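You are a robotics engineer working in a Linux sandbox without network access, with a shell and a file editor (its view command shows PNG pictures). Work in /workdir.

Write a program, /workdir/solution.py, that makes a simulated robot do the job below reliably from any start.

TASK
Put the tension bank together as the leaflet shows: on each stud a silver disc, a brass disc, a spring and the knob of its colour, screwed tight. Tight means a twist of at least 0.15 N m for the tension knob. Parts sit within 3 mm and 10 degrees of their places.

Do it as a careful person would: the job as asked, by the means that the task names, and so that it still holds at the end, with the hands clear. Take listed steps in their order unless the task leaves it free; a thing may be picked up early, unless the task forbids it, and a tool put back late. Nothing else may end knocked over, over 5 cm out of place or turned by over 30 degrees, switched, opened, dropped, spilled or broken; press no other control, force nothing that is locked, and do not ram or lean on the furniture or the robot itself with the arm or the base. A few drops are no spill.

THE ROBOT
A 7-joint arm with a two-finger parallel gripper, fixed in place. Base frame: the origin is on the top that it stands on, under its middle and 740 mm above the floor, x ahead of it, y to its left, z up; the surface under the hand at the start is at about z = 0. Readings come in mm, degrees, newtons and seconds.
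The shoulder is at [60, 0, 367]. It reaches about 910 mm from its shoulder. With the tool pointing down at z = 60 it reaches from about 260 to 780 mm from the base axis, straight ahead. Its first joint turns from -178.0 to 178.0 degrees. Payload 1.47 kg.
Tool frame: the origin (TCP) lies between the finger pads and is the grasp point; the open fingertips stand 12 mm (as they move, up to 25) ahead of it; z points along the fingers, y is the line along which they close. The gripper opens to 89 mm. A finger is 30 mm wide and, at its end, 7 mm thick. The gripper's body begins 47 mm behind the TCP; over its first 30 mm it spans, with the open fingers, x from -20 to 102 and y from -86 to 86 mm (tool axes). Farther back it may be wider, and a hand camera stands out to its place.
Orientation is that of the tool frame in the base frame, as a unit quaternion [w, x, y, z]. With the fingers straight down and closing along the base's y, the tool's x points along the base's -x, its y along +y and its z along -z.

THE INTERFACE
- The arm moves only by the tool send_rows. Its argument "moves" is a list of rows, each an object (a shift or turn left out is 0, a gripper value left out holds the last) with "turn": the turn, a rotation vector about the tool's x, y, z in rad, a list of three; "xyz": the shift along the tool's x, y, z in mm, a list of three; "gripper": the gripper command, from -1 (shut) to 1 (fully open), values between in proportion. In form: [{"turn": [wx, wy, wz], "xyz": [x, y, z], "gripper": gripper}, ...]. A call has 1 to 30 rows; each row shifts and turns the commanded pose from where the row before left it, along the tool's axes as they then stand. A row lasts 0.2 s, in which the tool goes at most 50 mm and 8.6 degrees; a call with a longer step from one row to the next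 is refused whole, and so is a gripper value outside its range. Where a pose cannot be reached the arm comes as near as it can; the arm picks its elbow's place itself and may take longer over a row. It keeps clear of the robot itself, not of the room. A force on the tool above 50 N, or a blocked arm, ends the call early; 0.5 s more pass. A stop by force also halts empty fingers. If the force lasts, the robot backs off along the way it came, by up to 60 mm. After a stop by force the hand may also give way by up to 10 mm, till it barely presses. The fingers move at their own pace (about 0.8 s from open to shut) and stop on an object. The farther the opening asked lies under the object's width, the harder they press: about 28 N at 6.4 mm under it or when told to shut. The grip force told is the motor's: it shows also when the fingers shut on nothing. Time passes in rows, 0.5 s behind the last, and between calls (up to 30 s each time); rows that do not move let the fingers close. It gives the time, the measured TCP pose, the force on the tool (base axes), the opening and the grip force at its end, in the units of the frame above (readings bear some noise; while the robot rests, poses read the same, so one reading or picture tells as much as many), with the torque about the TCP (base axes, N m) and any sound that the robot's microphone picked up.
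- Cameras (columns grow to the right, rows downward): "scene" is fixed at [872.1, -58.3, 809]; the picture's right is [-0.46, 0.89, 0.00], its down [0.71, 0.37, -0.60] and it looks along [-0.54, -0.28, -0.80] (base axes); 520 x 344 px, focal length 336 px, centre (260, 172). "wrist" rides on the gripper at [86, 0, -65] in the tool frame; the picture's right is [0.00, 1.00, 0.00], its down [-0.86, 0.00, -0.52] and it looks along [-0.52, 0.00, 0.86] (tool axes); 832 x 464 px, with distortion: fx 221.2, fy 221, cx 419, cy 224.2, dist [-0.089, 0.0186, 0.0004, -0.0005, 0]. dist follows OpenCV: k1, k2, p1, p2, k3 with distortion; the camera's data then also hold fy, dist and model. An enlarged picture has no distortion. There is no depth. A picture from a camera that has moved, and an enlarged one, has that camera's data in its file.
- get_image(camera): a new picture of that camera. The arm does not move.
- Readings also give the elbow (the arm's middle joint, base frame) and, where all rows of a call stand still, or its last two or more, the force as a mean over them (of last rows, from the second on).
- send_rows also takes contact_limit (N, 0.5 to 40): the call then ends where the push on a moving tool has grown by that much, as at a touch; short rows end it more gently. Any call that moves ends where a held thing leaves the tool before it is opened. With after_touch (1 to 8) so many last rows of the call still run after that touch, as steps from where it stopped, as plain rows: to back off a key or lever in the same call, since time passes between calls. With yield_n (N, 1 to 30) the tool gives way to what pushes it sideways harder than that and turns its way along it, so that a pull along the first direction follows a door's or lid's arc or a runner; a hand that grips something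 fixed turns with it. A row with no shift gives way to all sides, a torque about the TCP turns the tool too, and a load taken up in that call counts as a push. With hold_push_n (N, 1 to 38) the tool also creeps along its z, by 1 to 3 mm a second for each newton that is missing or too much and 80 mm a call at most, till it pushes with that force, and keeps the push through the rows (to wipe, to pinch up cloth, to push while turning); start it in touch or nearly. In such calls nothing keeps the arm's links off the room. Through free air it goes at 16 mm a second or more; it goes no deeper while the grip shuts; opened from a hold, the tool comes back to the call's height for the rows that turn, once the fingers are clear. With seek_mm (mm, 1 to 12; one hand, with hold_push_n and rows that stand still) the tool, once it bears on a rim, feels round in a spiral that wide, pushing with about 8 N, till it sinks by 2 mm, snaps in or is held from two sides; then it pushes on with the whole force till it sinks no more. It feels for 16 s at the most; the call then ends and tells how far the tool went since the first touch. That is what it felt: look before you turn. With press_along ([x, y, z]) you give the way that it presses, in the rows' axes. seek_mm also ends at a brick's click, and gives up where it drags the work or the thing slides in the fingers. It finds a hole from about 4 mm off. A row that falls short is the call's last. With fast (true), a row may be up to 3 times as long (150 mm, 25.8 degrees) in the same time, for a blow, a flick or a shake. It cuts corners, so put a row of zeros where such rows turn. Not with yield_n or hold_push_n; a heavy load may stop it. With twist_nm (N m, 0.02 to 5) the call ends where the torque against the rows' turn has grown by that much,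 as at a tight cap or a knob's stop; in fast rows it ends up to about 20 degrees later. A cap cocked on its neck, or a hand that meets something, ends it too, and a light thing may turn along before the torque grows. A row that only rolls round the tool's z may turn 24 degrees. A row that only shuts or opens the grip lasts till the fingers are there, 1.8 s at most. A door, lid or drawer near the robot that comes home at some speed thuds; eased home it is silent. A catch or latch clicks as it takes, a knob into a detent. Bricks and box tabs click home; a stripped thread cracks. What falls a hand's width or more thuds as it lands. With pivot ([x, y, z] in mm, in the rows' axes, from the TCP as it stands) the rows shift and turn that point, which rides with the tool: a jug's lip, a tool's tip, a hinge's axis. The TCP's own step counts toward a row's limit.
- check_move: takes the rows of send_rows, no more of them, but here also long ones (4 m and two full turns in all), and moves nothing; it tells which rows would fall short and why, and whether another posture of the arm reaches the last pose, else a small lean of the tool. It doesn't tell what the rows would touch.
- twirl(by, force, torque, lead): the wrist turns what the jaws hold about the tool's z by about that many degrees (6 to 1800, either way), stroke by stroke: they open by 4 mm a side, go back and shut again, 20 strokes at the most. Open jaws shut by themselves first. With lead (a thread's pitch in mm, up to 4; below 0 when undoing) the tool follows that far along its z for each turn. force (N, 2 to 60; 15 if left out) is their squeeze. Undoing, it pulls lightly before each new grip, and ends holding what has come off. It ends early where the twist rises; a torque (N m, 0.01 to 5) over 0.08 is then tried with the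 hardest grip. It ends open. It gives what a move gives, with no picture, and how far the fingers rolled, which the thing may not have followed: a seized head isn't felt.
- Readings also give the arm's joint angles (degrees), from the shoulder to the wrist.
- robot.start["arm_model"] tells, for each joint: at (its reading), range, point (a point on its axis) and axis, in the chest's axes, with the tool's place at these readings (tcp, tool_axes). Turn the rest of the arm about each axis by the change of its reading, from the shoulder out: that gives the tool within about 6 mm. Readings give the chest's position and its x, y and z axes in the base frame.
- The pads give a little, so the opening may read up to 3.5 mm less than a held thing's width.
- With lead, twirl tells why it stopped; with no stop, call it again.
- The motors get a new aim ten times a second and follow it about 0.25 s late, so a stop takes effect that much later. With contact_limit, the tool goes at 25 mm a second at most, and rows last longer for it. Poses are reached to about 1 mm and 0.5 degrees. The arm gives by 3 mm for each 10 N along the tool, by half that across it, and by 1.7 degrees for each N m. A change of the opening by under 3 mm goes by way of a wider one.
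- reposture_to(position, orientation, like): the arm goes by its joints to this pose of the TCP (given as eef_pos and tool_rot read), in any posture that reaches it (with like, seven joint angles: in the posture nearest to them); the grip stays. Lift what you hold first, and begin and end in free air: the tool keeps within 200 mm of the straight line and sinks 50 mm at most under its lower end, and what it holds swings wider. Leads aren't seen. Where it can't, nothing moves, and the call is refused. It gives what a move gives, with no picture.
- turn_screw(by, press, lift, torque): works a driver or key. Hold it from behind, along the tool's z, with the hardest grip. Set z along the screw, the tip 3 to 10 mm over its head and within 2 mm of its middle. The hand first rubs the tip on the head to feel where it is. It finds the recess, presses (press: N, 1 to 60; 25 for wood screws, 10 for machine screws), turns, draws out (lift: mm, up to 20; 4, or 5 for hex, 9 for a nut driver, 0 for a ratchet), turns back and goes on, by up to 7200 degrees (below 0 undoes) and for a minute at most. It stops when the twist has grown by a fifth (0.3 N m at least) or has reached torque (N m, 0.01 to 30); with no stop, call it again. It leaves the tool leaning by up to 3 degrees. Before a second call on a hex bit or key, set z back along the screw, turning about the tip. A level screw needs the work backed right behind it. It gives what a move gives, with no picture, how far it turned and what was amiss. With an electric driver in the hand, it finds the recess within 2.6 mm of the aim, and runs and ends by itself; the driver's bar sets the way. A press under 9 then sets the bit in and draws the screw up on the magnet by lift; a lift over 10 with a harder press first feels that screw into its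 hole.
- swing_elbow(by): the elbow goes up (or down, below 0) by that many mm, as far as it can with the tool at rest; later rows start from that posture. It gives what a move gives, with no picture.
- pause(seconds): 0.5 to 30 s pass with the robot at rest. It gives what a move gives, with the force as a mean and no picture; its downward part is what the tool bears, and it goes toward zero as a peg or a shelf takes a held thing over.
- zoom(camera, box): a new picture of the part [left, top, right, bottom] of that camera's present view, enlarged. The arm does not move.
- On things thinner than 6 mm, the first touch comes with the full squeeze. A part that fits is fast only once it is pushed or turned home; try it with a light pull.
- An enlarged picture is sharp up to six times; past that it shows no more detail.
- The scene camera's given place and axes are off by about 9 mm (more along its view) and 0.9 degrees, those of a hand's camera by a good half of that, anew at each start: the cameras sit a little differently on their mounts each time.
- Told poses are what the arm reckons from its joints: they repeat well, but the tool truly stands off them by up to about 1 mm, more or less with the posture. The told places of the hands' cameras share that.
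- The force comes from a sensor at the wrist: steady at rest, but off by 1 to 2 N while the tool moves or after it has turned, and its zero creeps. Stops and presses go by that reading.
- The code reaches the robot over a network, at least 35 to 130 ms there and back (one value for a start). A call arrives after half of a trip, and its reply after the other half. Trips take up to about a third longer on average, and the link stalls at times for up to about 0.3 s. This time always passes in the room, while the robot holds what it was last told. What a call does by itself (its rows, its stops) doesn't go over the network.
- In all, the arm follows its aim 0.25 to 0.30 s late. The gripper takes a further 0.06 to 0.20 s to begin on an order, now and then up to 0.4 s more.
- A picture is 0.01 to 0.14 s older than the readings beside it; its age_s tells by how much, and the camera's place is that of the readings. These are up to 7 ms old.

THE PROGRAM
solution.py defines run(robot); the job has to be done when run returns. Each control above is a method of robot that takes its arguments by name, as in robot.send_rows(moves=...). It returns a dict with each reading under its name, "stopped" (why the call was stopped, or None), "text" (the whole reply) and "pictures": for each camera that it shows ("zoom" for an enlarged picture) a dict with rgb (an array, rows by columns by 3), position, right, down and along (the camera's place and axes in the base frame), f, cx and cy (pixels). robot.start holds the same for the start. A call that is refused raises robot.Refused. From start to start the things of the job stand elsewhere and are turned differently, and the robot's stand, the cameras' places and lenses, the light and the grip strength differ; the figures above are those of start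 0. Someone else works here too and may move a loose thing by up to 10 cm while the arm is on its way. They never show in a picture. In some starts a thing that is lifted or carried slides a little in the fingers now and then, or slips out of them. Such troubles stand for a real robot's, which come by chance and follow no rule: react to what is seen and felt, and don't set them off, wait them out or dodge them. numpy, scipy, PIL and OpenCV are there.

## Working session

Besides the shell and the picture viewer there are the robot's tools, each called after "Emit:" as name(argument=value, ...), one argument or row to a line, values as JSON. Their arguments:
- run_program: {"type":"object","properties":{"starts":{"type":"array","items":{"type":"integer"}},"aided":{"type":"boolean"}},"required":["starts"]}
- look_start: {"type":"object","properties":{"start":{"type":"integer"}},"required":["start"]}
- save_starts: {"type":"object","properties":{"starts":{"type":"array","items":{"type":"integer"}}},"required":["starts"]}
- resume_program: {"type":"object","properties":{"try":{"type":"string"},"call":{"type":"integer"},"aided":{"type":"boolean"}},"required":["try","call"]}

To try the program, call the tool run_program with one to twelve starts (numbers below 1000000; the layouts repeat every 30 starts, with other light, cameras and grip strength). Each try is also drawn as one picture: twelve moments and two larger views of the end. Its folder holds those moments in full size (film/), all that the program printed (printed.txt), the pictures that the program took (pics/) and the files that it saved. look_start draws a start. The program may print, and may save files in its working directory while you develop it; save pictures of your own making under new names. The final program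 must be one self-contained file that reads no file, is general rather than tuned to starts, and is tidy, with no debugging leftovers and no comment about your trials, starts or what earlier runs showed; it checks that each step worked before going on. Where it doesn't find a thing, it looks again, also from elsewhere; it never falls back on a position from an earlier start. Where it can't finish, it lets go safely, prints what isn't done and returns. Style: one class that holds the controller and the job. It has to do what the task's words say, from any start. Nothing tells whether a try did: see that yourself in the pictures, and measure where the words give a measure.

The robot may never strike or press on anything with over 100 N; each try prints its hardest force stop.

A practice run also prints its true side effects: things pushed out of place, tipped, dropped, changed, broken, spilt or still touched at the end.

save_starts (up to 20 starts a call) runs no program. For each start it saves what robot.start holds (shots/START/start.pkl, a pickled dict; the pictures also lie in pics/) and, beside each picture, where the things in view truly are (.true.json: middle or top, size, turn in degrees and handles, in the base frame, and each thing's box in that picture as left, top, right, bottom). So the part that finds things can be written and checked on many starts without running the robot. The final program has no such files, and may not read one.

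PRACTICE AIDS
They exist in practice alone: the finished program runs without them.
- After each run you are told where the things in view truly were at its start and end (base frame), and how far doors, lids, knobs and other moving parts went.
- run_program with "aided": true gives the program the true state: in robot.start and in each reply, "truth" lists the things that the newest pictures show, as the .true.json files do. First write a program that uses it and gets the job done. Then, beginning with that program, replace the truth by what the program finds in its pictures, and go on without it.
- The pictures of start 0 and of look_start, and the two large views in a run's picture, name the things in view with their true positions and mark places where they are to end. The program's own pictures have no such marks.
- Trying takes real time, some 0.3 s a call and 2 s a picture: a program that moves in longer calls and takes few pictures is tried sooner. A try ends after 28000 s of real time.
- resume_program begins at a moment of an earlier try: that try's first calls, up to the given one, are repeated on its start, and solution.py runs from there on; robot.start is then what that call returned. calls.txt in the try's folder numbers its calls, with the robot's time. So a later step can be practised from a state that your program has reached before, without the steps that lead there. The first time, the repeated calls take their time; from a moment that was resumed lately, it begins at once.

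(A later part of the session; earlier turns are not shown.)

View /workdir/dev/scene0.png

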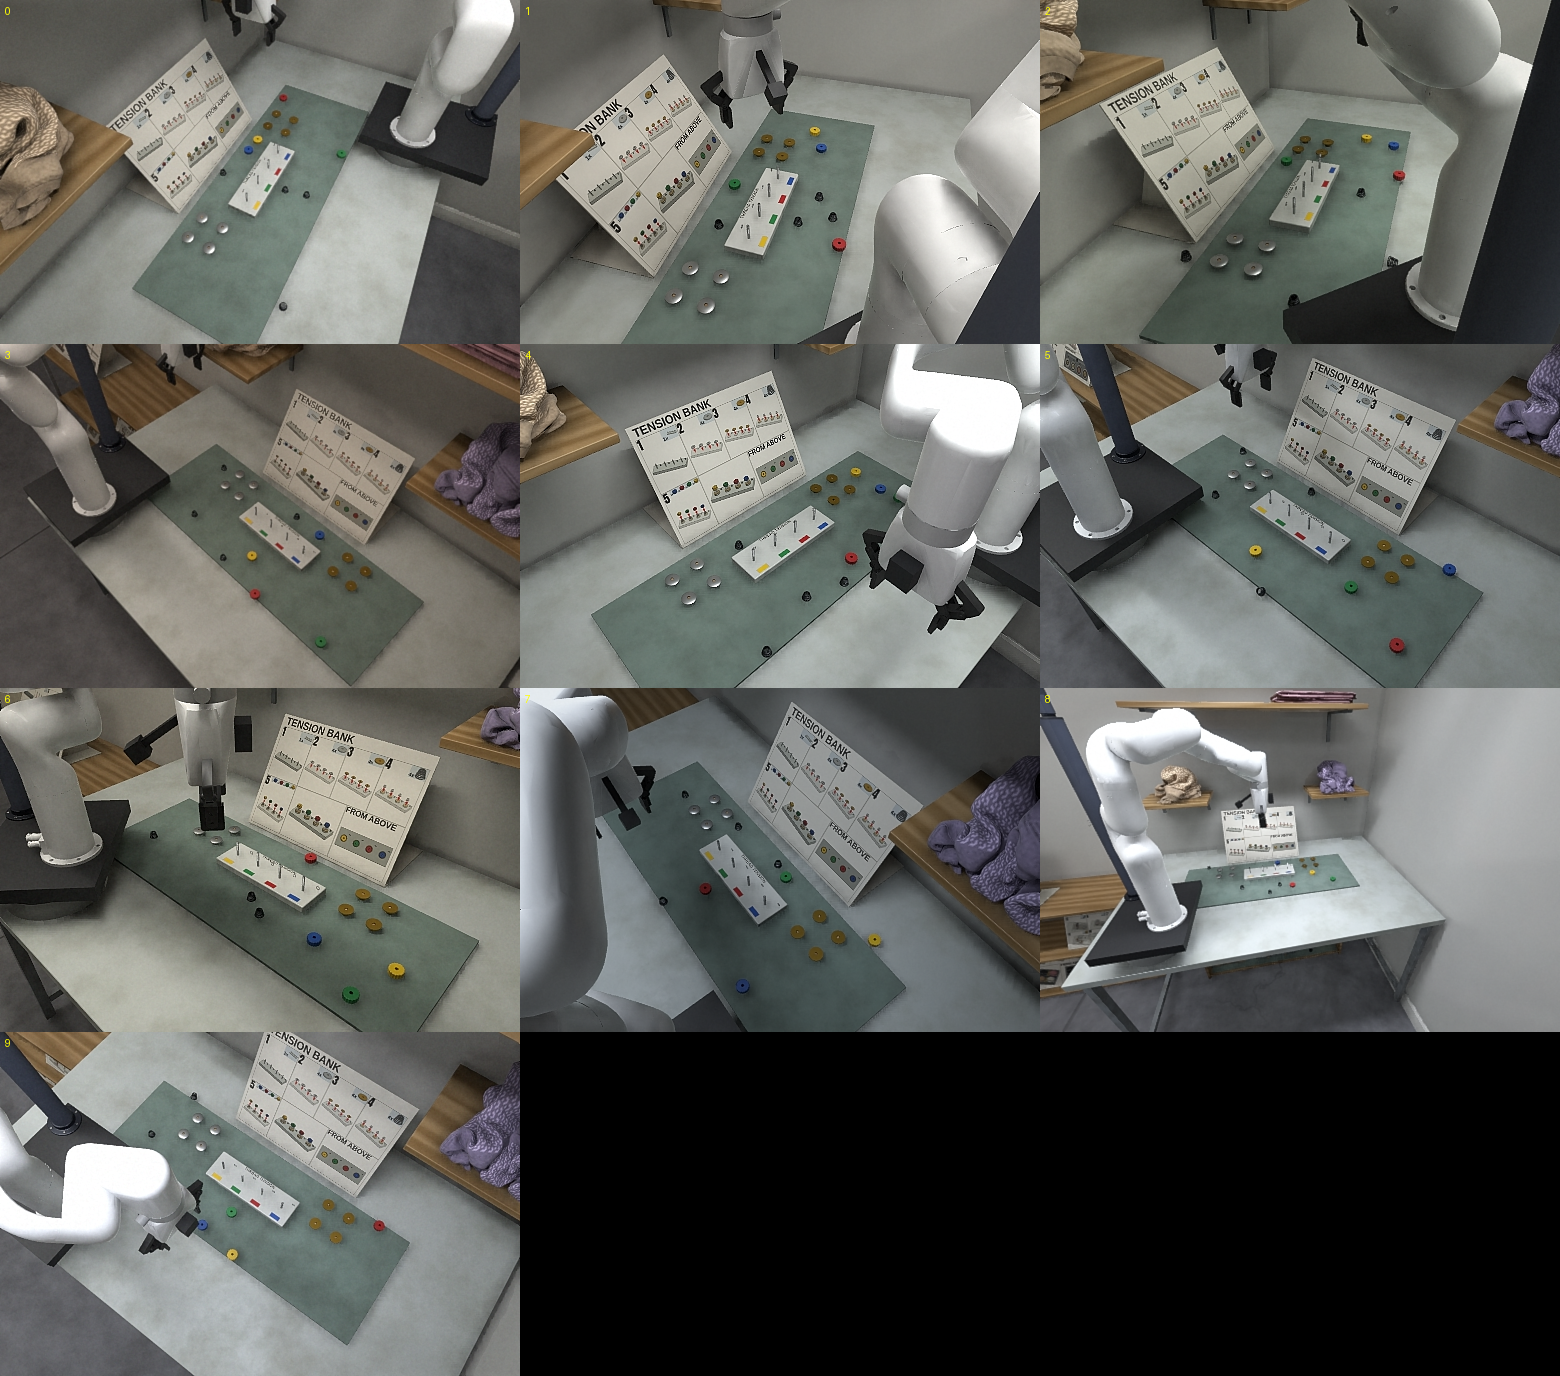

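View /workdir/dev/scene1.png

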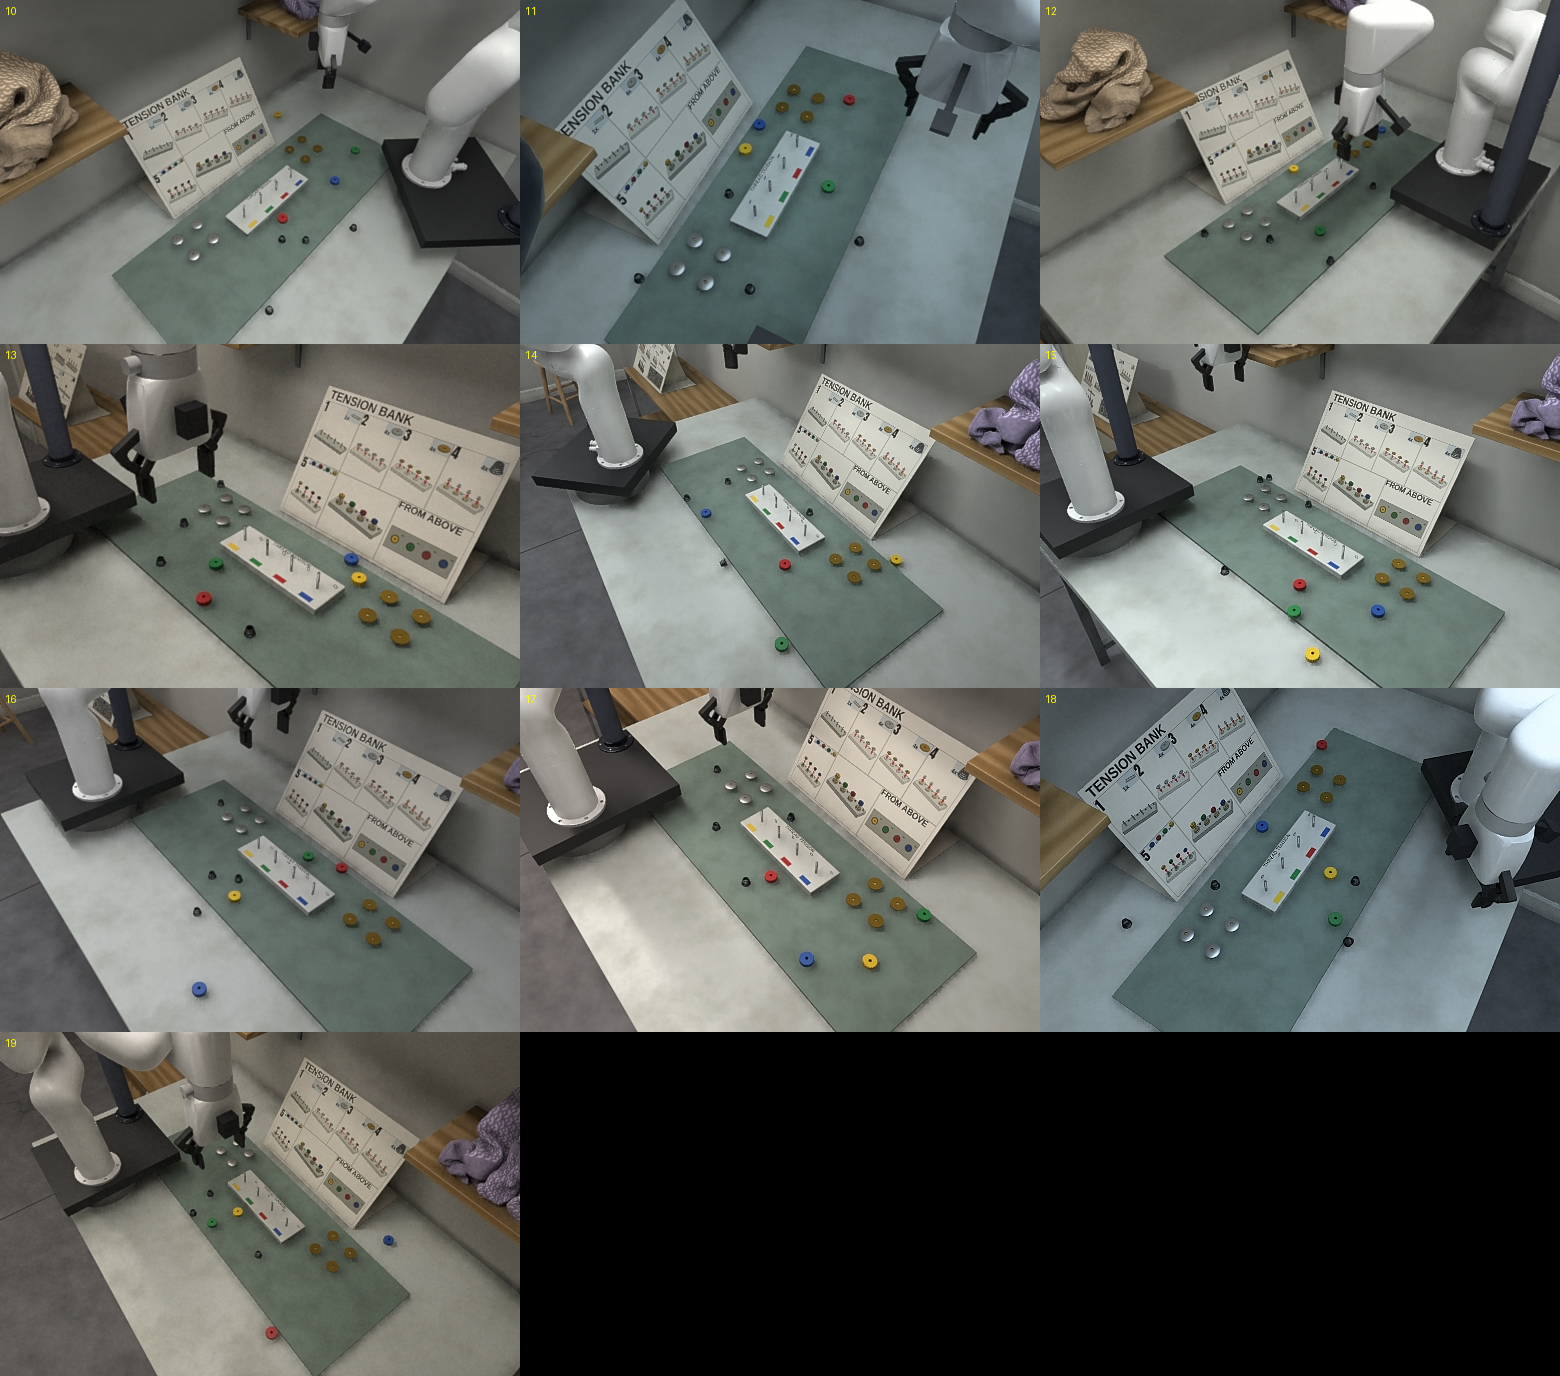

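View /workdir/dev/scene2.png

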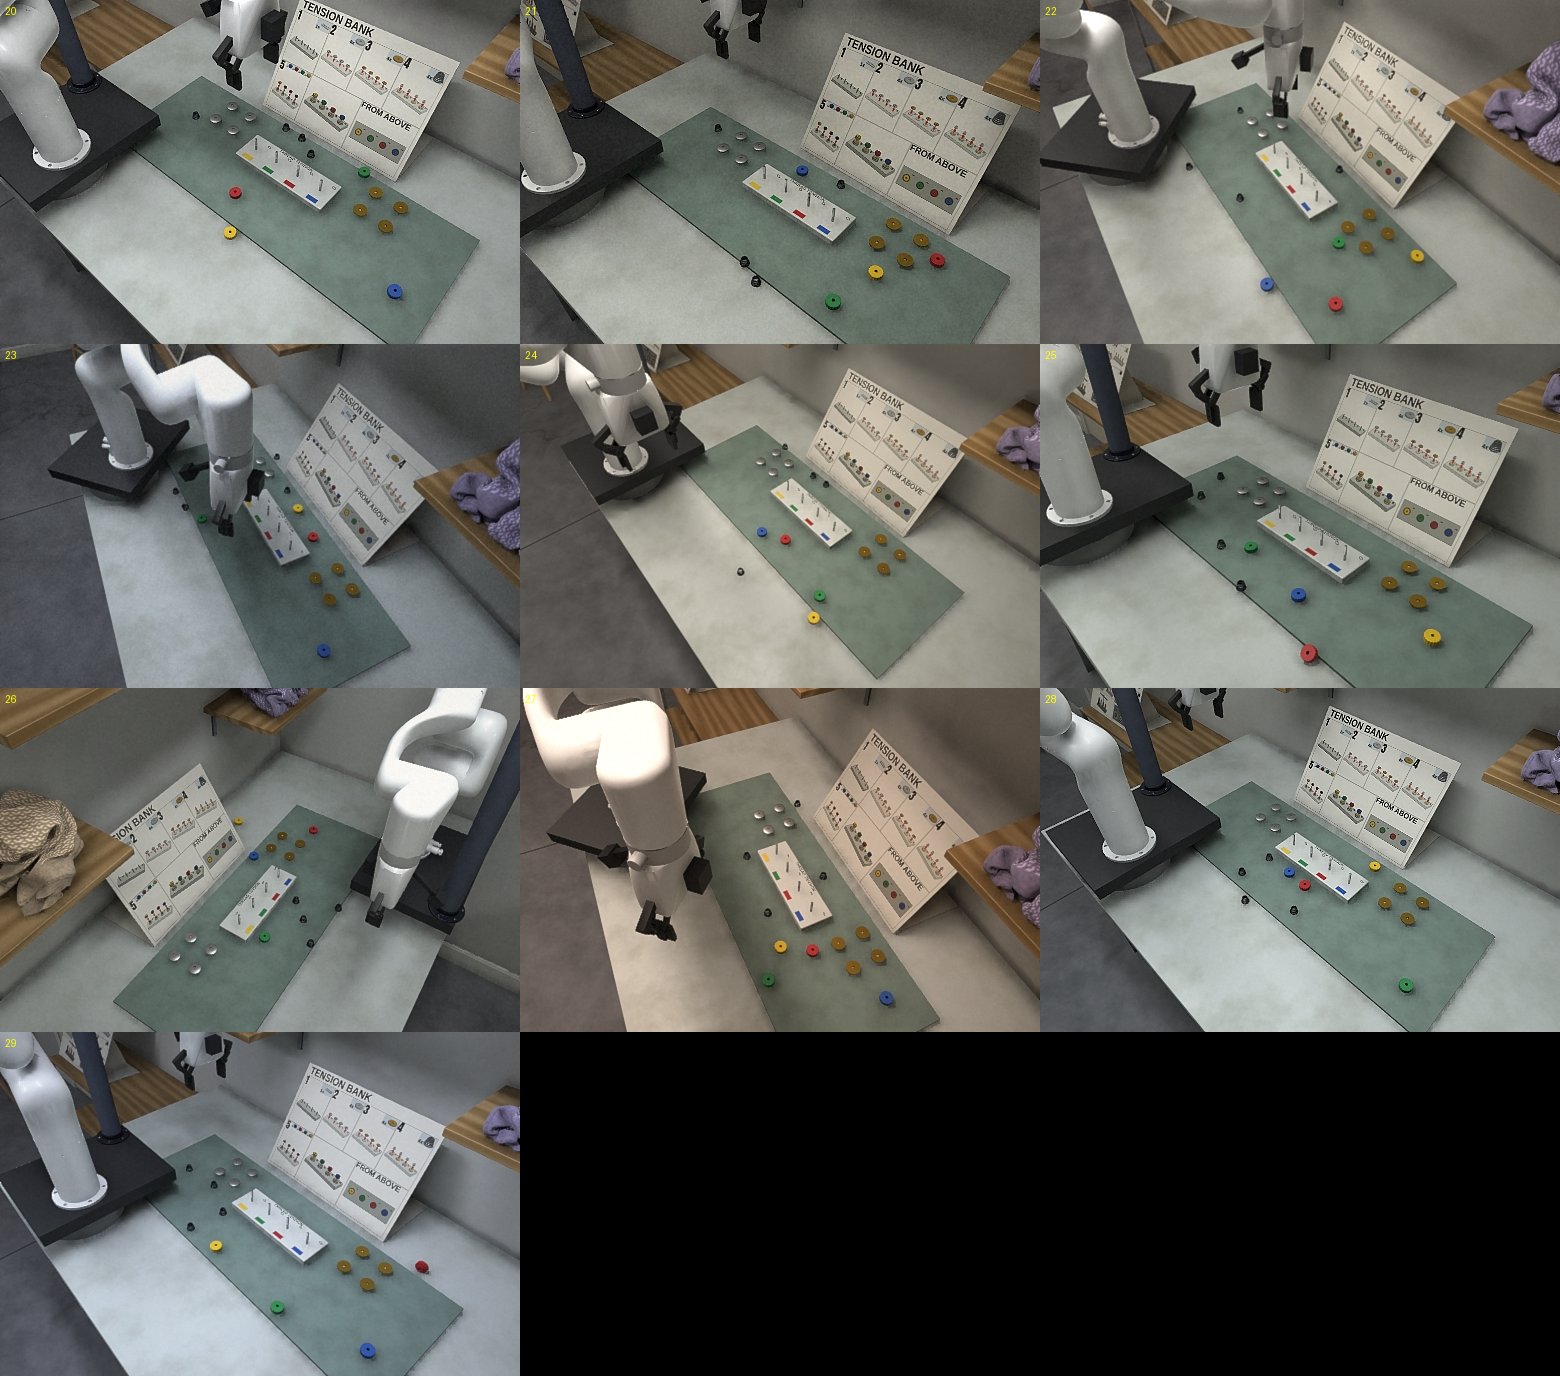

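```bash
cd /workdir; python3 - <<'E'
import json
for s in (8,19):
    for c in ('scene','wrist'):
        for t in json.load(open(f'shots/{s}/pics/000_{c}.true.json'))['things']:
            if 'bank' in t['name']: print(s,t)
import glob
names=set()
for f in glob.glob('shots/*/pics/*.true.json'):
    for t in json.load(open(f))['things']:
        names.add(t['name'])
        if t['tilt']: print(f,t)
print(names)
E
cat > solution.py <<'E'
import numpy as np
from scipy.spatial.transform import Rotation as Rot
from PIL import Image

def Rof(r):
    w,x,y,z=r['tool_rot']; return Rot.from_quat([x,y,z,w]).as_matrix()
def down(yaw):
    a=np.radians(yaw)
    return Rot.from_euler('z',a).as_matrix()@np.diag([-1.,1,-1])
class C:
    def __init__(s,robot):
        s.r=robot; s.last=robot.start
        s.p=np.array(robot.start['eef_pos']); s.R=Rof(robot.start)
    def go(s,p,R,**k):
        p=np.array(p,float)
        rv=Rot.from_matrix(s.R.T@R).as_rotvec()
        n=int(max(1,np.ceil(np.linalg.norm(p-s.p)/45),np.ceil(np.degrees(np.linalg.norm(rv))/8)))
        rows=[];Rc=s.R
        for i in range(n):
            rows.append({'xyz':list(Rc.T@(p-s.p)/n),'turn':list(rv/n)})
            Rc=Rc@Rot.from_rotvec(rv/n).as_matrix()
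        for i in range(0,n,30):
            s.last=s.r.send_rows(moves=rows[i:i+30],**k)
        s.p=p;s.R=R
        print(s.last['text'], list(s.last['pictures']))
        return s.last
def run(robot):
    c=C(robot)
    print(robot.start.get('truth'))
    r=robot.zoom(camera='scene',box=[100,30,260,220])
    print(r['text'],{k:v for k,v in r['pictures']['zoom'].items() if k!='rgb'},r['pictures']['zoom']['rgb'].shape)
    c.go([355,-335,250],down(-90))
    r=robot.get_image(camera='wrist'); print(r['text'],r.get('truth'))
    r=robot.zoom(camera='wrist',box=[300,170,540,340])
    print(r['text'],{k:v for k,v in r['pictures']['zoom'].items() if k!='rgb'},r['pictures']['zoom']['rgb'].shape)
    c.go([355,-335,110],down(-90))
    r=robot.get_image(camera='wrist')
    r=robot.zoom(camera='wrist',box=[270,50,570,250])
    c.go([355,-335,110],down(0))
    c.go([550,-355,110],down(0))
    c.go([550,-355,50],down(0))
    r=robot.get_image(camera='wrist')
    r=robot.zoom(camera='wrist',box=[320,150,520,300])
    c.go([550,-355,110],down(0))
    c.go([348,-200,110],down(0))
    c.go([348,-200,50],down(0))
    r=robot.get_image(camera='wrist')
    r=robot.zoom(camera='wrist',box=[320,150,520,300])
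    c.go([348,-200,110],down(0))
    c.go([160,-355,110],down(-90))
    c.go([160,-355,50],down(-90))
    r=robot.get_image(camera='wrist')
    r=robot.zoom(camera='wrist',box=[320,150,620,300])
    c.go([160,-355,150],down(-90))
    r=robot.get_image(camera='scene')
E
```

```text
8 {'name': 'tension bank', 'centre': [445.0, 335.0, 38.0], 'size': [260.0, 85.0, 59.0], 'yaw': 0.0, 'tilt': 0, 'foot_top_z': [8.0, 67.0], 'box': [204, 174, 255, 193]}
8 {'name': 'tension bank board', 'centre': [445.0, 305.0, 10.0], 'size': [860.0, 320.0, 20.0], 'yaw': 0.0, 'tilt': 0, 'foot_top_z': [0.0, 20.0], 'box': [145, 166, 320, 221]}
8 {'name': 'tension bank leaflet', 'centre': [427.0, 590.0, 133.0], 'size': [420.0, 193.0, 265.0], 'yaw': 1.0, 'tilt': 0, 'foot_top_z': [0.0, 265.0], 'box': [181, 118, 259, 176]}
8 {'name': 'tension bank', 'centre': [445.0, 335.0, 38.0], 'size': [260.0, 85.0, 59.0], 'yaw': 0.0, 'tilt': 0, 'foot_top_z': [8.0, 67.0], 'box': [406, 72, 471, 234]}
8 {'name': 'tension bank board', 'centre': [445.0, 305.0, 10.0], 'size': [860.0, 320.0, 20.0], 'yaw': 0.0, 'tilt': 0, 'foot_top_z': [0.0, 20.0], 'box': [279, -20, 551, 320]}
8 {'name': 'tension bank leaflet', 'centre': [427.0, 590.0, 133.0], 'size': [420.0, 193.0, 265.0], 'yaw': 1.0, 'tilt': 0, 'foot_top_z': [0.0, 265.0], 'box': [498, -104, 1013, 416]}
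19 {'name': 'tension bank', 'centre': [395.0, 335.0, 38.0], 'size': [260.0, 85.0, 59.0], 'yaw': 0.0, 'tilt': 0, 'foot_top_z': [8.0, 67.0], 'box': [228, 138, 305, 213]}
19 {'name': 'tension bank board', 'centre': [395.0, 305.0, 10.0], 'size': [860.0, 320.0, 20.0], 'yaw': 0.0, 'tilt': 0, 'foot_top_z': [0.0, 20.0], 'box': [156, 96, 410, 344]}
19 {'name': 'tension bank', 'centre': [395.0, 335.0, 38.0], 'size': [260.0, 85.0, 59.0], 'yaw': 0.0, 'tilt': 0, 'foot_top_z': [8.0, 67.0], 'box': [466, 51, 547, 209]}
19 {'name': 'tension bank board', 'centre': [395.0, 305.0, 10.0], 'size': [860.0, 320.0, 20.0], 'yaw': 0.0, 'tilt': 0, 'foot_top_z': [0.0, 20.0], 'box': [381, -23, 620, 301]}
shots/23/pics/000_wrist.true.json {'name': 'cone spring', 'centre': [249.0, -59.0, 12.0], 'size': [22.0, 22.0, 16.0], 'yaw': -158.0, 'tilt': 27, 'foot_top_z': [-2.0, 25.0]}
shots/23/pics/000_scene.true.json {'name': 'cone spring', 'centre': [249.0, -59.0, 12.0], 'size': [22.0, 22.0, 16.0], 'yaw': -158.0, 'tilt': 27, 'foot_top_z': [-2.0, 25.0], 'box': [181, 160, 189, 167]}
shots/5/pics/000_wrist.true.json {'name': 'cone spring', 'centre': [409.0, 136.0, 12.0], 'size': [22.0, 22.0, 16.0], 'yaw': -61.0, 'tilt': 32, 'foot_top_z': [-2.0, 27.0]}
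shots/5/pics/000_scene.true.json {'name': 'cone spring', 'centre': [409.0, 136.0, 12.0], 'size': [22.0, 22.0, 16.0], 'yaw': -61.0, 'tilt': 32, 'foot_top_z': [-2.0, 27.0], 'box': [216, 243, 226, 253]}
shots/9/pics/000_wrist.true.json {'name': 'cone spring', 'centre': [76.0, 474.0, 12.0], 'size': [22.0, 22.0, 16.0], 'yaw': -162.0, 'tilt': 29, 'foot_top_z': [-2.0, 26.0]}
shots/9/pics/000_scene.true.json {'name': 'cone spring', 'centre': [76.0, 474.0, 12.0], 'size': [22.0, 22.0, 16.0], 'yaw': -162.0, 'tilt': 29, 'foot_top_z': [-2.0, 26.0], 'box': [190, 60, 197, 68]}
shots/2/pics/000_wrist.true.json {'name': 'cone spring', 'centre': [223.0, -42.0, 8.0], 'size': [22.0, 22.0, 16.0], 'yaw': 153.0, 'tilt': 101, 'foot_top_z': [-7.0, 24.0], 'box': [481, -20, 499, 2]}
shots/2/pics/000_scene.true.json {'name': 'cone spring', 'centre': [223.0, -42.0, 8.0], 'size': [22.0, 22.0, 16.0], 'yaw': 153.0, 'tilt': 101, 'foot_top_z': [-7.0, 24.0], 'box': [347, 256, 358, 267]}
shots/25/pics/000_wrist.true.json {'name': 'tension knob', 'centre': [593.0, 135.0, 11.0], 'size': [28.0, 28.0, 16.0], 'yaw': 111.0, 'tilt': 33, 'foot_top_z': [-5.0, 28.0], 'box': [356, 293, 369, 306]}
shots/25/pics/000_scene.true.json {'name': 'tension knob', 'centre': [593.0, 135.0, 11.0], 'size': [28.0, 28.0, 16.0], 'yaw': 111.0, 'tilt': 33, 'foot_top_z': [-5.0, 28.0], 'box': [260, 300, 278, 319]}
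shots/14/pics/000_wrist.true.json {'name': 'cone spring', 'centre': [435.0, -255.0, 8.0], 'size': [22.0, 22.0, 16.0], 'yaw': -80.0, 'tilt': 101, 'foot_top_z': [-7.0, 24.0], 'box': [226, 166, 240, 177]}
shots/14/pics/000_scene.true.json {'name': 'cone spring', 'centre': [435.0, -255.0, 8.0], 'size': [22.0, 22.0, 16.0], 'yaw': -80.0, 'tilt': 101, 'foot_top_z': [-7.0, 24.0], 'box': [199, 214, 208, 223]}
shots/29/pics/000_wrist.true.json {'name': 'tension knob', 'centre': [707.0, 487.0, 14.0], 'size': [28.0, 28.0, 16.0], 'yaw': -176.0, 'tilt': 90, 'foot_top_z': [-1.0, 29.0], 'box': [453, 368, 459, 378]}
shots/29/pics/000_scene.true.json {'name': 'tension knob', 'centre': [707.0, 487.0, 14.0], 'size': [28.0, 28.0, 16.0], 'yaw': -176.0, 'tilt': 90, 'foot_top_z': [-1.0, 29.0], 'box': [415, 229, 429, 241]}
shots/18/pics/000_wrist.true.json {'name': 'cone spring', 'centre': [418.0, 227.0, 12.0], 'size': [22.0, 22.0, 16.0], 'yaw': -37.0, 'tilt': 26, 'foot_top_z': [-1.0, 24.0], 'box': [387, 242, 398, 254]}
shots/18/pics/000_scene.true.json {'name': 'cone spring', 'centre': [418.0, 227.0, 12.0], 'size': [22.0, 22.0, 16.0], 'yaw': -37.0, 'tilt': 26, 'foot_top_z': [-1.0, 24.0], 'box': [303, 249, 314, 259]}
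{'tension bank leaflet', 'tension bank', 'tension bank board', 'upper tension disc', 'tension knob', 'cone spring', 'lower tension disc'}
```

Emit:
run_program(
  starts=[0],
  aided=true,
)

```text
start 0: the program ran to its end; ended at 22 s after 24 calls; force stops 0; side effects: none; picture: runs/004_start0/film.png
truly, at the start (base frame, mm): lower tension disc middle [550.0, -420.0, 19.0], turned -180.0 degrees; upper tension disc middle [160.0, -420.0, 19.0], turned -180.0 degrees; cone spring middle [361.0, -261.0, 16.0], turned 66.0 degrees; lower tension disc middle [615.0, -420.0, 19.0], turned -180.0 degrees; upper tension disc middle [95.0, -420.0, 19.0], turned -180.0 degrees; cone spring middle [391.0, -452.0, 16.0], turned -107.0 degrees; lower tension disc middle [550.0, -355.0, 19.0], turned -180.0 degrees; upper tension disc middle [160.0, -355.0, 19.0], turned -180.0 degrees; cone spring middle [348.0, -200.0, 16.0], turned -58.0 degrees; lower tension disc middle [615.0, -355.0, 19.0], turned -180.0 degrees; upper tension disc middle [95.0, -355.0, 19.0], turned -180.0 degrees; cone spring middle [652.0, -128.0, 8.0], turned -55.0 degrees; tension knob middle [231.0, -420.0, 16.0], turned 140.0 degrees; tension knob middle [162.0, -163.0, 16.0], turned 163.0 degrees; tension knob middle [9.0, -435.0, 16.0], turned -42.0 degrees; tension knob middle [282.0, -425.0, 16.0], turned -114.0 degrees
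truly, at the end (base frame, mm): lower tension disc middle [550.0, -420.0, 19.0], turned -180.0 degrees; upper tension disc middle [160.0, -420.0, 19.0], turned -180.0 degrees; cone spring middle [361.0, -261.0, 16.0], turned 66.0 degrees; lower tension disc middle [615.0, -420.0, 19.0], turned -180.0 degrees; upper tension disc middle [95.0, -420.0, 19.0], turned -180.0 degrees; cone spring middle [391.0, -452.0, 16.0], turned -107.0 degrees; lower tension disc middle [550.0, -355.0, 19.0], turned -180.0 degrees; upper tension disc middle [160.0, -355.0, 19.0], turned -180.0 degrees; cone spring middle [348.0, -200.0, 16.0], turned -58.0 degrees; lower tension disc middle [615.0, -355.0, 19.0], turned -180.0 degrees; upper tension disc middle [95.0, -355.0, 19.0], turned -180.0 degrees; cone spring middle [652.0, -128.0, 8.0], turned -55.0 degrees; tension knob middle [231.0, -420.0, 16.0], turned 140.0 degrees; tension knob middle [162.0, -163.0, 16.0], turned 163.0 degrees; tension knob middle [9.0, -435.0, 16.0], turned -42.0 degrees; tension knob middle [282.0, -425.0, 16.0], turned -114.0 degrees
7.5, -200.0, 110.1]
tool_rot: [0.0, 0.002, 1.0, 0.001]
force: [0.2, -0.1, -0.2]
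wrist_torque: [0.03, 0.04, 0.0]
gripper_width: 88.8
finger_force: 0.1
joint angles: [55.4, 67.5, -84.0, 146.3, 81.9, 68.3, 92.1]
elbow: [258.0, 195.0, 473.9]
joints allow a turn about the tool's z of: [80.0, -310.0]
chest position: [-0.1, 0.1, 367.1]
chest axes: [[1.0, 0.0, 0.0], [0.0, 1.0, 0.0], [0.0, 0.0, 1.0]] []
t: 15.9
eef_pos: [347.7, -200.2, 50.3]
tool_rot: [-0.001, 0.002, 1.0, 0.002]
force: [0.1, -0.2, 0.1]
wrist_torque: [0.03, 0.01, 0.0]
gripper_width: 88.8
finger_force: 0.1
joint angles: [50.1, 70.7, -72.4, 143.8, 92.1, 64.4, 89.0]
elbow: [279.0, 184.0, 449.3]
joints allow a turn about the tool's z of: [80.0, -260.0]
chest position: [-0.1, 0.1, 367.1]
chest axes: [[1.0, 0.0, 0.0], [0.0, 1.0, 0.0], [0.0, 0.0, 1.0]] []
t: 17.0
eef_pos: [347.2, -200.3, 110.8]
tool_rot: [0.0, 0.003, 1.0, 0.0]
force: [0.4, -0.5, -0.2]
wrist_torque: [0.06, 0.05, 0.0]
gripper_width: 88.8
finger_force: 0.0
joint angles: [55.4, 67.3, -84.1, 146.4, 81.7, 68.1, 92.1]
elbow: [257.0, 195.0, 475.1]
joints allow a turn about the tool's z of: [80.0, -310.0]
chest position: [-0.1, 0.1, 367.1]
chest axes: [[1.0, 0.0, 0.0], [0.0, 1.0, 0.0], [0.0, 0.0, 1.0]] []
t: 19.9
eef_pos: [159.9, -355.0, 110.2]
tool_rot: [-0.002, 0.706, 0.708, 0.003]
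force: [0.6, -1.3, -0.1]
wrist_torque: [0.19, 0.12, 0.0]
gripper_width: 88.8
finger_force: 0.0
joint angles: [12.8, 71.1, -84.0, 142.4, 82.6, 71.9, 142.5]
elbow: [344.1, 11.0, 457.1]
joints allow a turn about the tool's z of: [30.0, -360.0]
chest position: [-0.1, 0.1, 367.1]
chest axes: [[1.0, 0.0, 0.0], [0.0, 1.0, 0.0], [0.0, 0.0, 1.0]] []
t: 20.9
eef_pos: [159.8, -355.2, 50.3]
tool_rot: [-0.002, 0.705, 0.709, 0.003]
force: [0.8, -0.8, -0.2]
wrist_torque: [0.11, 0.13, 0.0]
gripper_width: 88.8
finger_force: 0.1
joint angles: [8.6, 74.2, -73.4, 140.3, 92.1, 67.7, 140.0]
elbow: [350.0, -7.1, 432.0]
joints allow a turn about the tool's z of: [30.0, -310.0]
chest position: [-0.1, 0.1, 367.1]
chest axes: [[1.0, 0.0, 0.0], [0.0, 1.0, 0.0], [0.0, 0.0, 1.0]] []
t: 22.2
eef_pos: [159.8, -354.7, 150.4]
tool_rot: [0.001, 0.706, 0.708, -0.001]
force: [0.4, -0.8, 0.4]
wrist_torque: [0.11, 0.1, -0.01]
gripper_width: 88.8
finger_force: 0.1
joint angles: [15.7, 70.3, -91.5, 143.0, 76.8, 75.1, 143.9]
elbow: [339.0, 23.9, 466.8]
joints allow a turn about the tool's z of: [30.0, -360.0]
chest position: [-0.1, 0.1, 367.1]
chest axes: [[1.0, 0.0, 0.0], [0.0, 1.0, 0.0], [0.0, 0.0, 1.0]] []
```

```bash
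cd /workdir; ls runs/004_start0 runs/004_start0/*/; cat runs/004_start0/calls.txt; grep -v -E "^(chest|finger_f|wrist_t|gripper_w)" runs/004_start0/printed.txt | cut -c1-400 | head -70
```

```text
runs/004_start0:
calls.txt
film
film.png
pics
printed.txt
solution.py

runs/004_start0/film/:
00_0s.png
01_6s.png
02_6s.png
03_12s.png
04_12s.png
05_17s.png
06_17s.png
07_22s.png
08_22s.png
09_22s.png
10_22s.png
11_22s.png

runs/004_start0/pics/:
000_scene.json
000_scene.png
000_wrist.json
000_wrist.png
001_zoom.json
001_zoom.png
003_wrist.json
003_wrist.png
004_zoom.json
004_zoom.png
007_wrist.json
007_wrist.png
008_zoom.json
008_zoom.png
013_wrist.json
013_wrist.png
014_zoom.json
014_zoom.png
018_wrist.json
018_wrist.png
019_zoom.json
019_zoom.png
024_wrist.json
024_wrist.png
025_zoom.json
025_zoom.png
028_scene.json
028_scene.png
1 0.0 s zoom
2 4.6 s send_rows
3 4.7 s get_image
4 4.7 s zoom
5 6.1 s send_rows
6 6.1 s get_image
7 6.2 s zoom
8 9.2 s send_rows
9 10.7 s send_rows
10 11.8 s send_rows
11 11.9 s get_image
12 11.9 s zoom
13 12.9 s send_rows
14 14.8 s send_rows
15 15.9 s send_rows
16 16.0 s get_image
17 16.0 s zoom
18 17.0 s send_rows
19 19.9 s send_rows
20 20.9 s send_rows
21 20.9 s get_image
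22 21.0 s zoom
23 22.2 s send_rows
24 22.2 s get_image
[{'name': 'lower tension disc', 'centre': [550.0, -420.0, 19.0], 'size': [32.0, 32.0, 5.0], 'yaw': -180.0, 'tilt': 0, 'foot_top_z': [16.0, 21.0]}, {'name': 'upper tension disc', 'centre': [160.0, -420.0, 19.0], 'size': [32.0, 32.0, 5.0], 'yaw': -180.0, 'tilt': 0, 'foot_top_z': [16.0, 21.0]}, {'name': 'cone spring', 'centre': [361.0, -261.0, 16.0], 'size': [22.0, 22.0, 16.0], 'yaw': 66.0, 'tilt': 0
1.81 times; it has an f, cx and cy of its own {'position': array([872.1, -58.3, 809. ]), 'right': array([-0.4591,  0.8884,  0.    ]), 'down': array([ 0.7075,  0.3656, -0.6048]), 'along': array([-0.5373, -0.2776, -0.7964]), 'f': 608.1, 'cx': 404.8, 'cy': 257.1, 'age_s': 0.095} (344, 520, 3)
t: 4.6
eef_pos: [355.6, -334.9, 249.9]
tool_rot: [0.0, 0.707, 0.707, -0.002]
force: [0.7, -0.6, -0.1]
joint angles: [30.1, 68.5, -100.8, 123.1, 66.0, 86.7, 175.6]
elbow: [319.1, 89.9, 483.9]
joints allow a turn about the tool's z of: [0.0, -360.0]
taken [{'name': 'lower tension disc', 'centre': [550.0, -420.0, 19.0], 'size': [32.0, 32.0, 5.0], 'yaw': -180.0, 'tilt': 0, 'foot_top_z': [16.0, 21.0]}, {'name': 'upper tension disc', 'centre': [160.0, -420.0, 19.0], 'size': [32.0, 32.0, 5.0], 'yaw': -180.0, 'tilt': 0, 'foot_top_z': [16.0, 21.0]}, {'name': 'cone spring', 'centre': [361.0, -261.0, 16.0], 'size': [22.0, 22.0, 16.0], 'yaw': 66.0, 'ti
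2.59 times; it has an f, cx and cy of its own {'position': array([ 355.5, -249.2,  313.5]), 'right': array([ 1.    ,  0.0013, -0.0018]), 'down': array([ 0.002 , -0.8552,  0.5183]), 'along': array([-0.0009, -0.5183, -0.8552]), 'f': 572.9, 'cx': 412.6, 'cy': 145.2, 'age_s': 0.093} (461, 832, 3)
t: 6.1
eef_pos: [354.9, -335.0, 110.0]
tool_rot: [-0.001, 0.707, 0.707, 0.001]
force: [0.6, -0.7, -0.3]
joint angles: [26.5, 75.0, -82.2, 126.9, 82.3, 75.0, 171.7]
elbow: [338.0, 81.0, 436.1]
joints allow a turn about the tool's z of: [0.0, -360.0]
t: 9.2
eef_pos: [354.8, -334.7, 110.3]
tool_rot: [-0.001, 0.0, 1.0, 0.001]
force: [0.2, -0.1, 0.2]
joint angles: [25.9, 70.6, -80.3, 127.0, 79.6, 71.1, 82.3]
elbow: [334.0, 74.9, 456.0]
joints allow a turn about the tool's z of: [90.0, -350.0]
t: 10.7
eef_pos: [550.1, -355.2, 110.2]
tool_rot: [-0.003, 0.003, 1.0, 0.002]
force: [0.0, -0.2, 0.1]
joint angles: [12.7, 77.1, -75.6, 88.1, 75.9, 76.7, 108.3]
elbow: [353.0, 13.8, 419.9]
joints allow a turn about the tool's z of: [60.0, -350.0]
t: 11.8
eef_pos: [549.9, -354.8, 50.6]
tool_rot: [-0.001, 0.002, 1.0, 0.001]
force: [0.3, 0.0, 0.0]
joint angles: [11.3, 81.7, -71.0, 87.0, 80.2, 71.9, 107.6]
elbow: [355.8, 9.1, 393.3]
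joints allow a turn about the tool's z of: [60.0, -350.0]
t: 12.9
eef_pos: [549.6, -354.3, 110.0]
tool_rot: [0.0, 0.003, 1.0, 0.001]
force: [-0.3, -0.4, -0.1]
joint angles: [13.1, 77.0, -75.6, 88.7, 76.3, 76.4, 108.0]
elbow: [351.8, 16.0, 419.9]
joints allow a turn about the tool's z of: [60.0, -350.0]
t: 14.8
eef_pos: [347.5, -200.0, 110.1]
tool_rot: [0.0, 0.002, 1.0, 0.001]
force: [0.2, -0.1, -0.2]
joint angles: [55.4, 67.5, -84.0, 146.3, 81.9, 68.3, 92.1]
elbow: [258.0, 195.0, 473.9]
joints allow a turn about the tool's z of: [80.0, -310.0]
t: 15.9
eef_pos: [347.7, -200.2, 50.3]
tool_rot: [-0.001, 0.002, 1.0, 0.002]
force: [0.1, -0.2, 0.1]
joint angles: [50.1, 70.7, -72.4, 143.8, 92.1, 64.4, 89.0]
elbow: [279.0, 184.0, 449.3]
joints allow a turn about the tool's z of: [80.0, -260.0]
t: 17.0
eef_pos: [347.2, -200.3, 110.8]
tool_rot: [0.0, 0.003, 1.0, 0.0]
force: [0.4, -0.5, -0.2]
joint angles: [55.4, 67.3, -84.1, 146.4, 81.7, 68.1, 92.1]
elbow: [257.0, 195.0, 475.1]
joints allow a turn about the tool's z of: [80.0, -310.0]
t: 19.9
eef_pos: [159.9, -355.0, 110.2]
tool_rot: [-0.002, 0.706, 0.708, 0.003]
```

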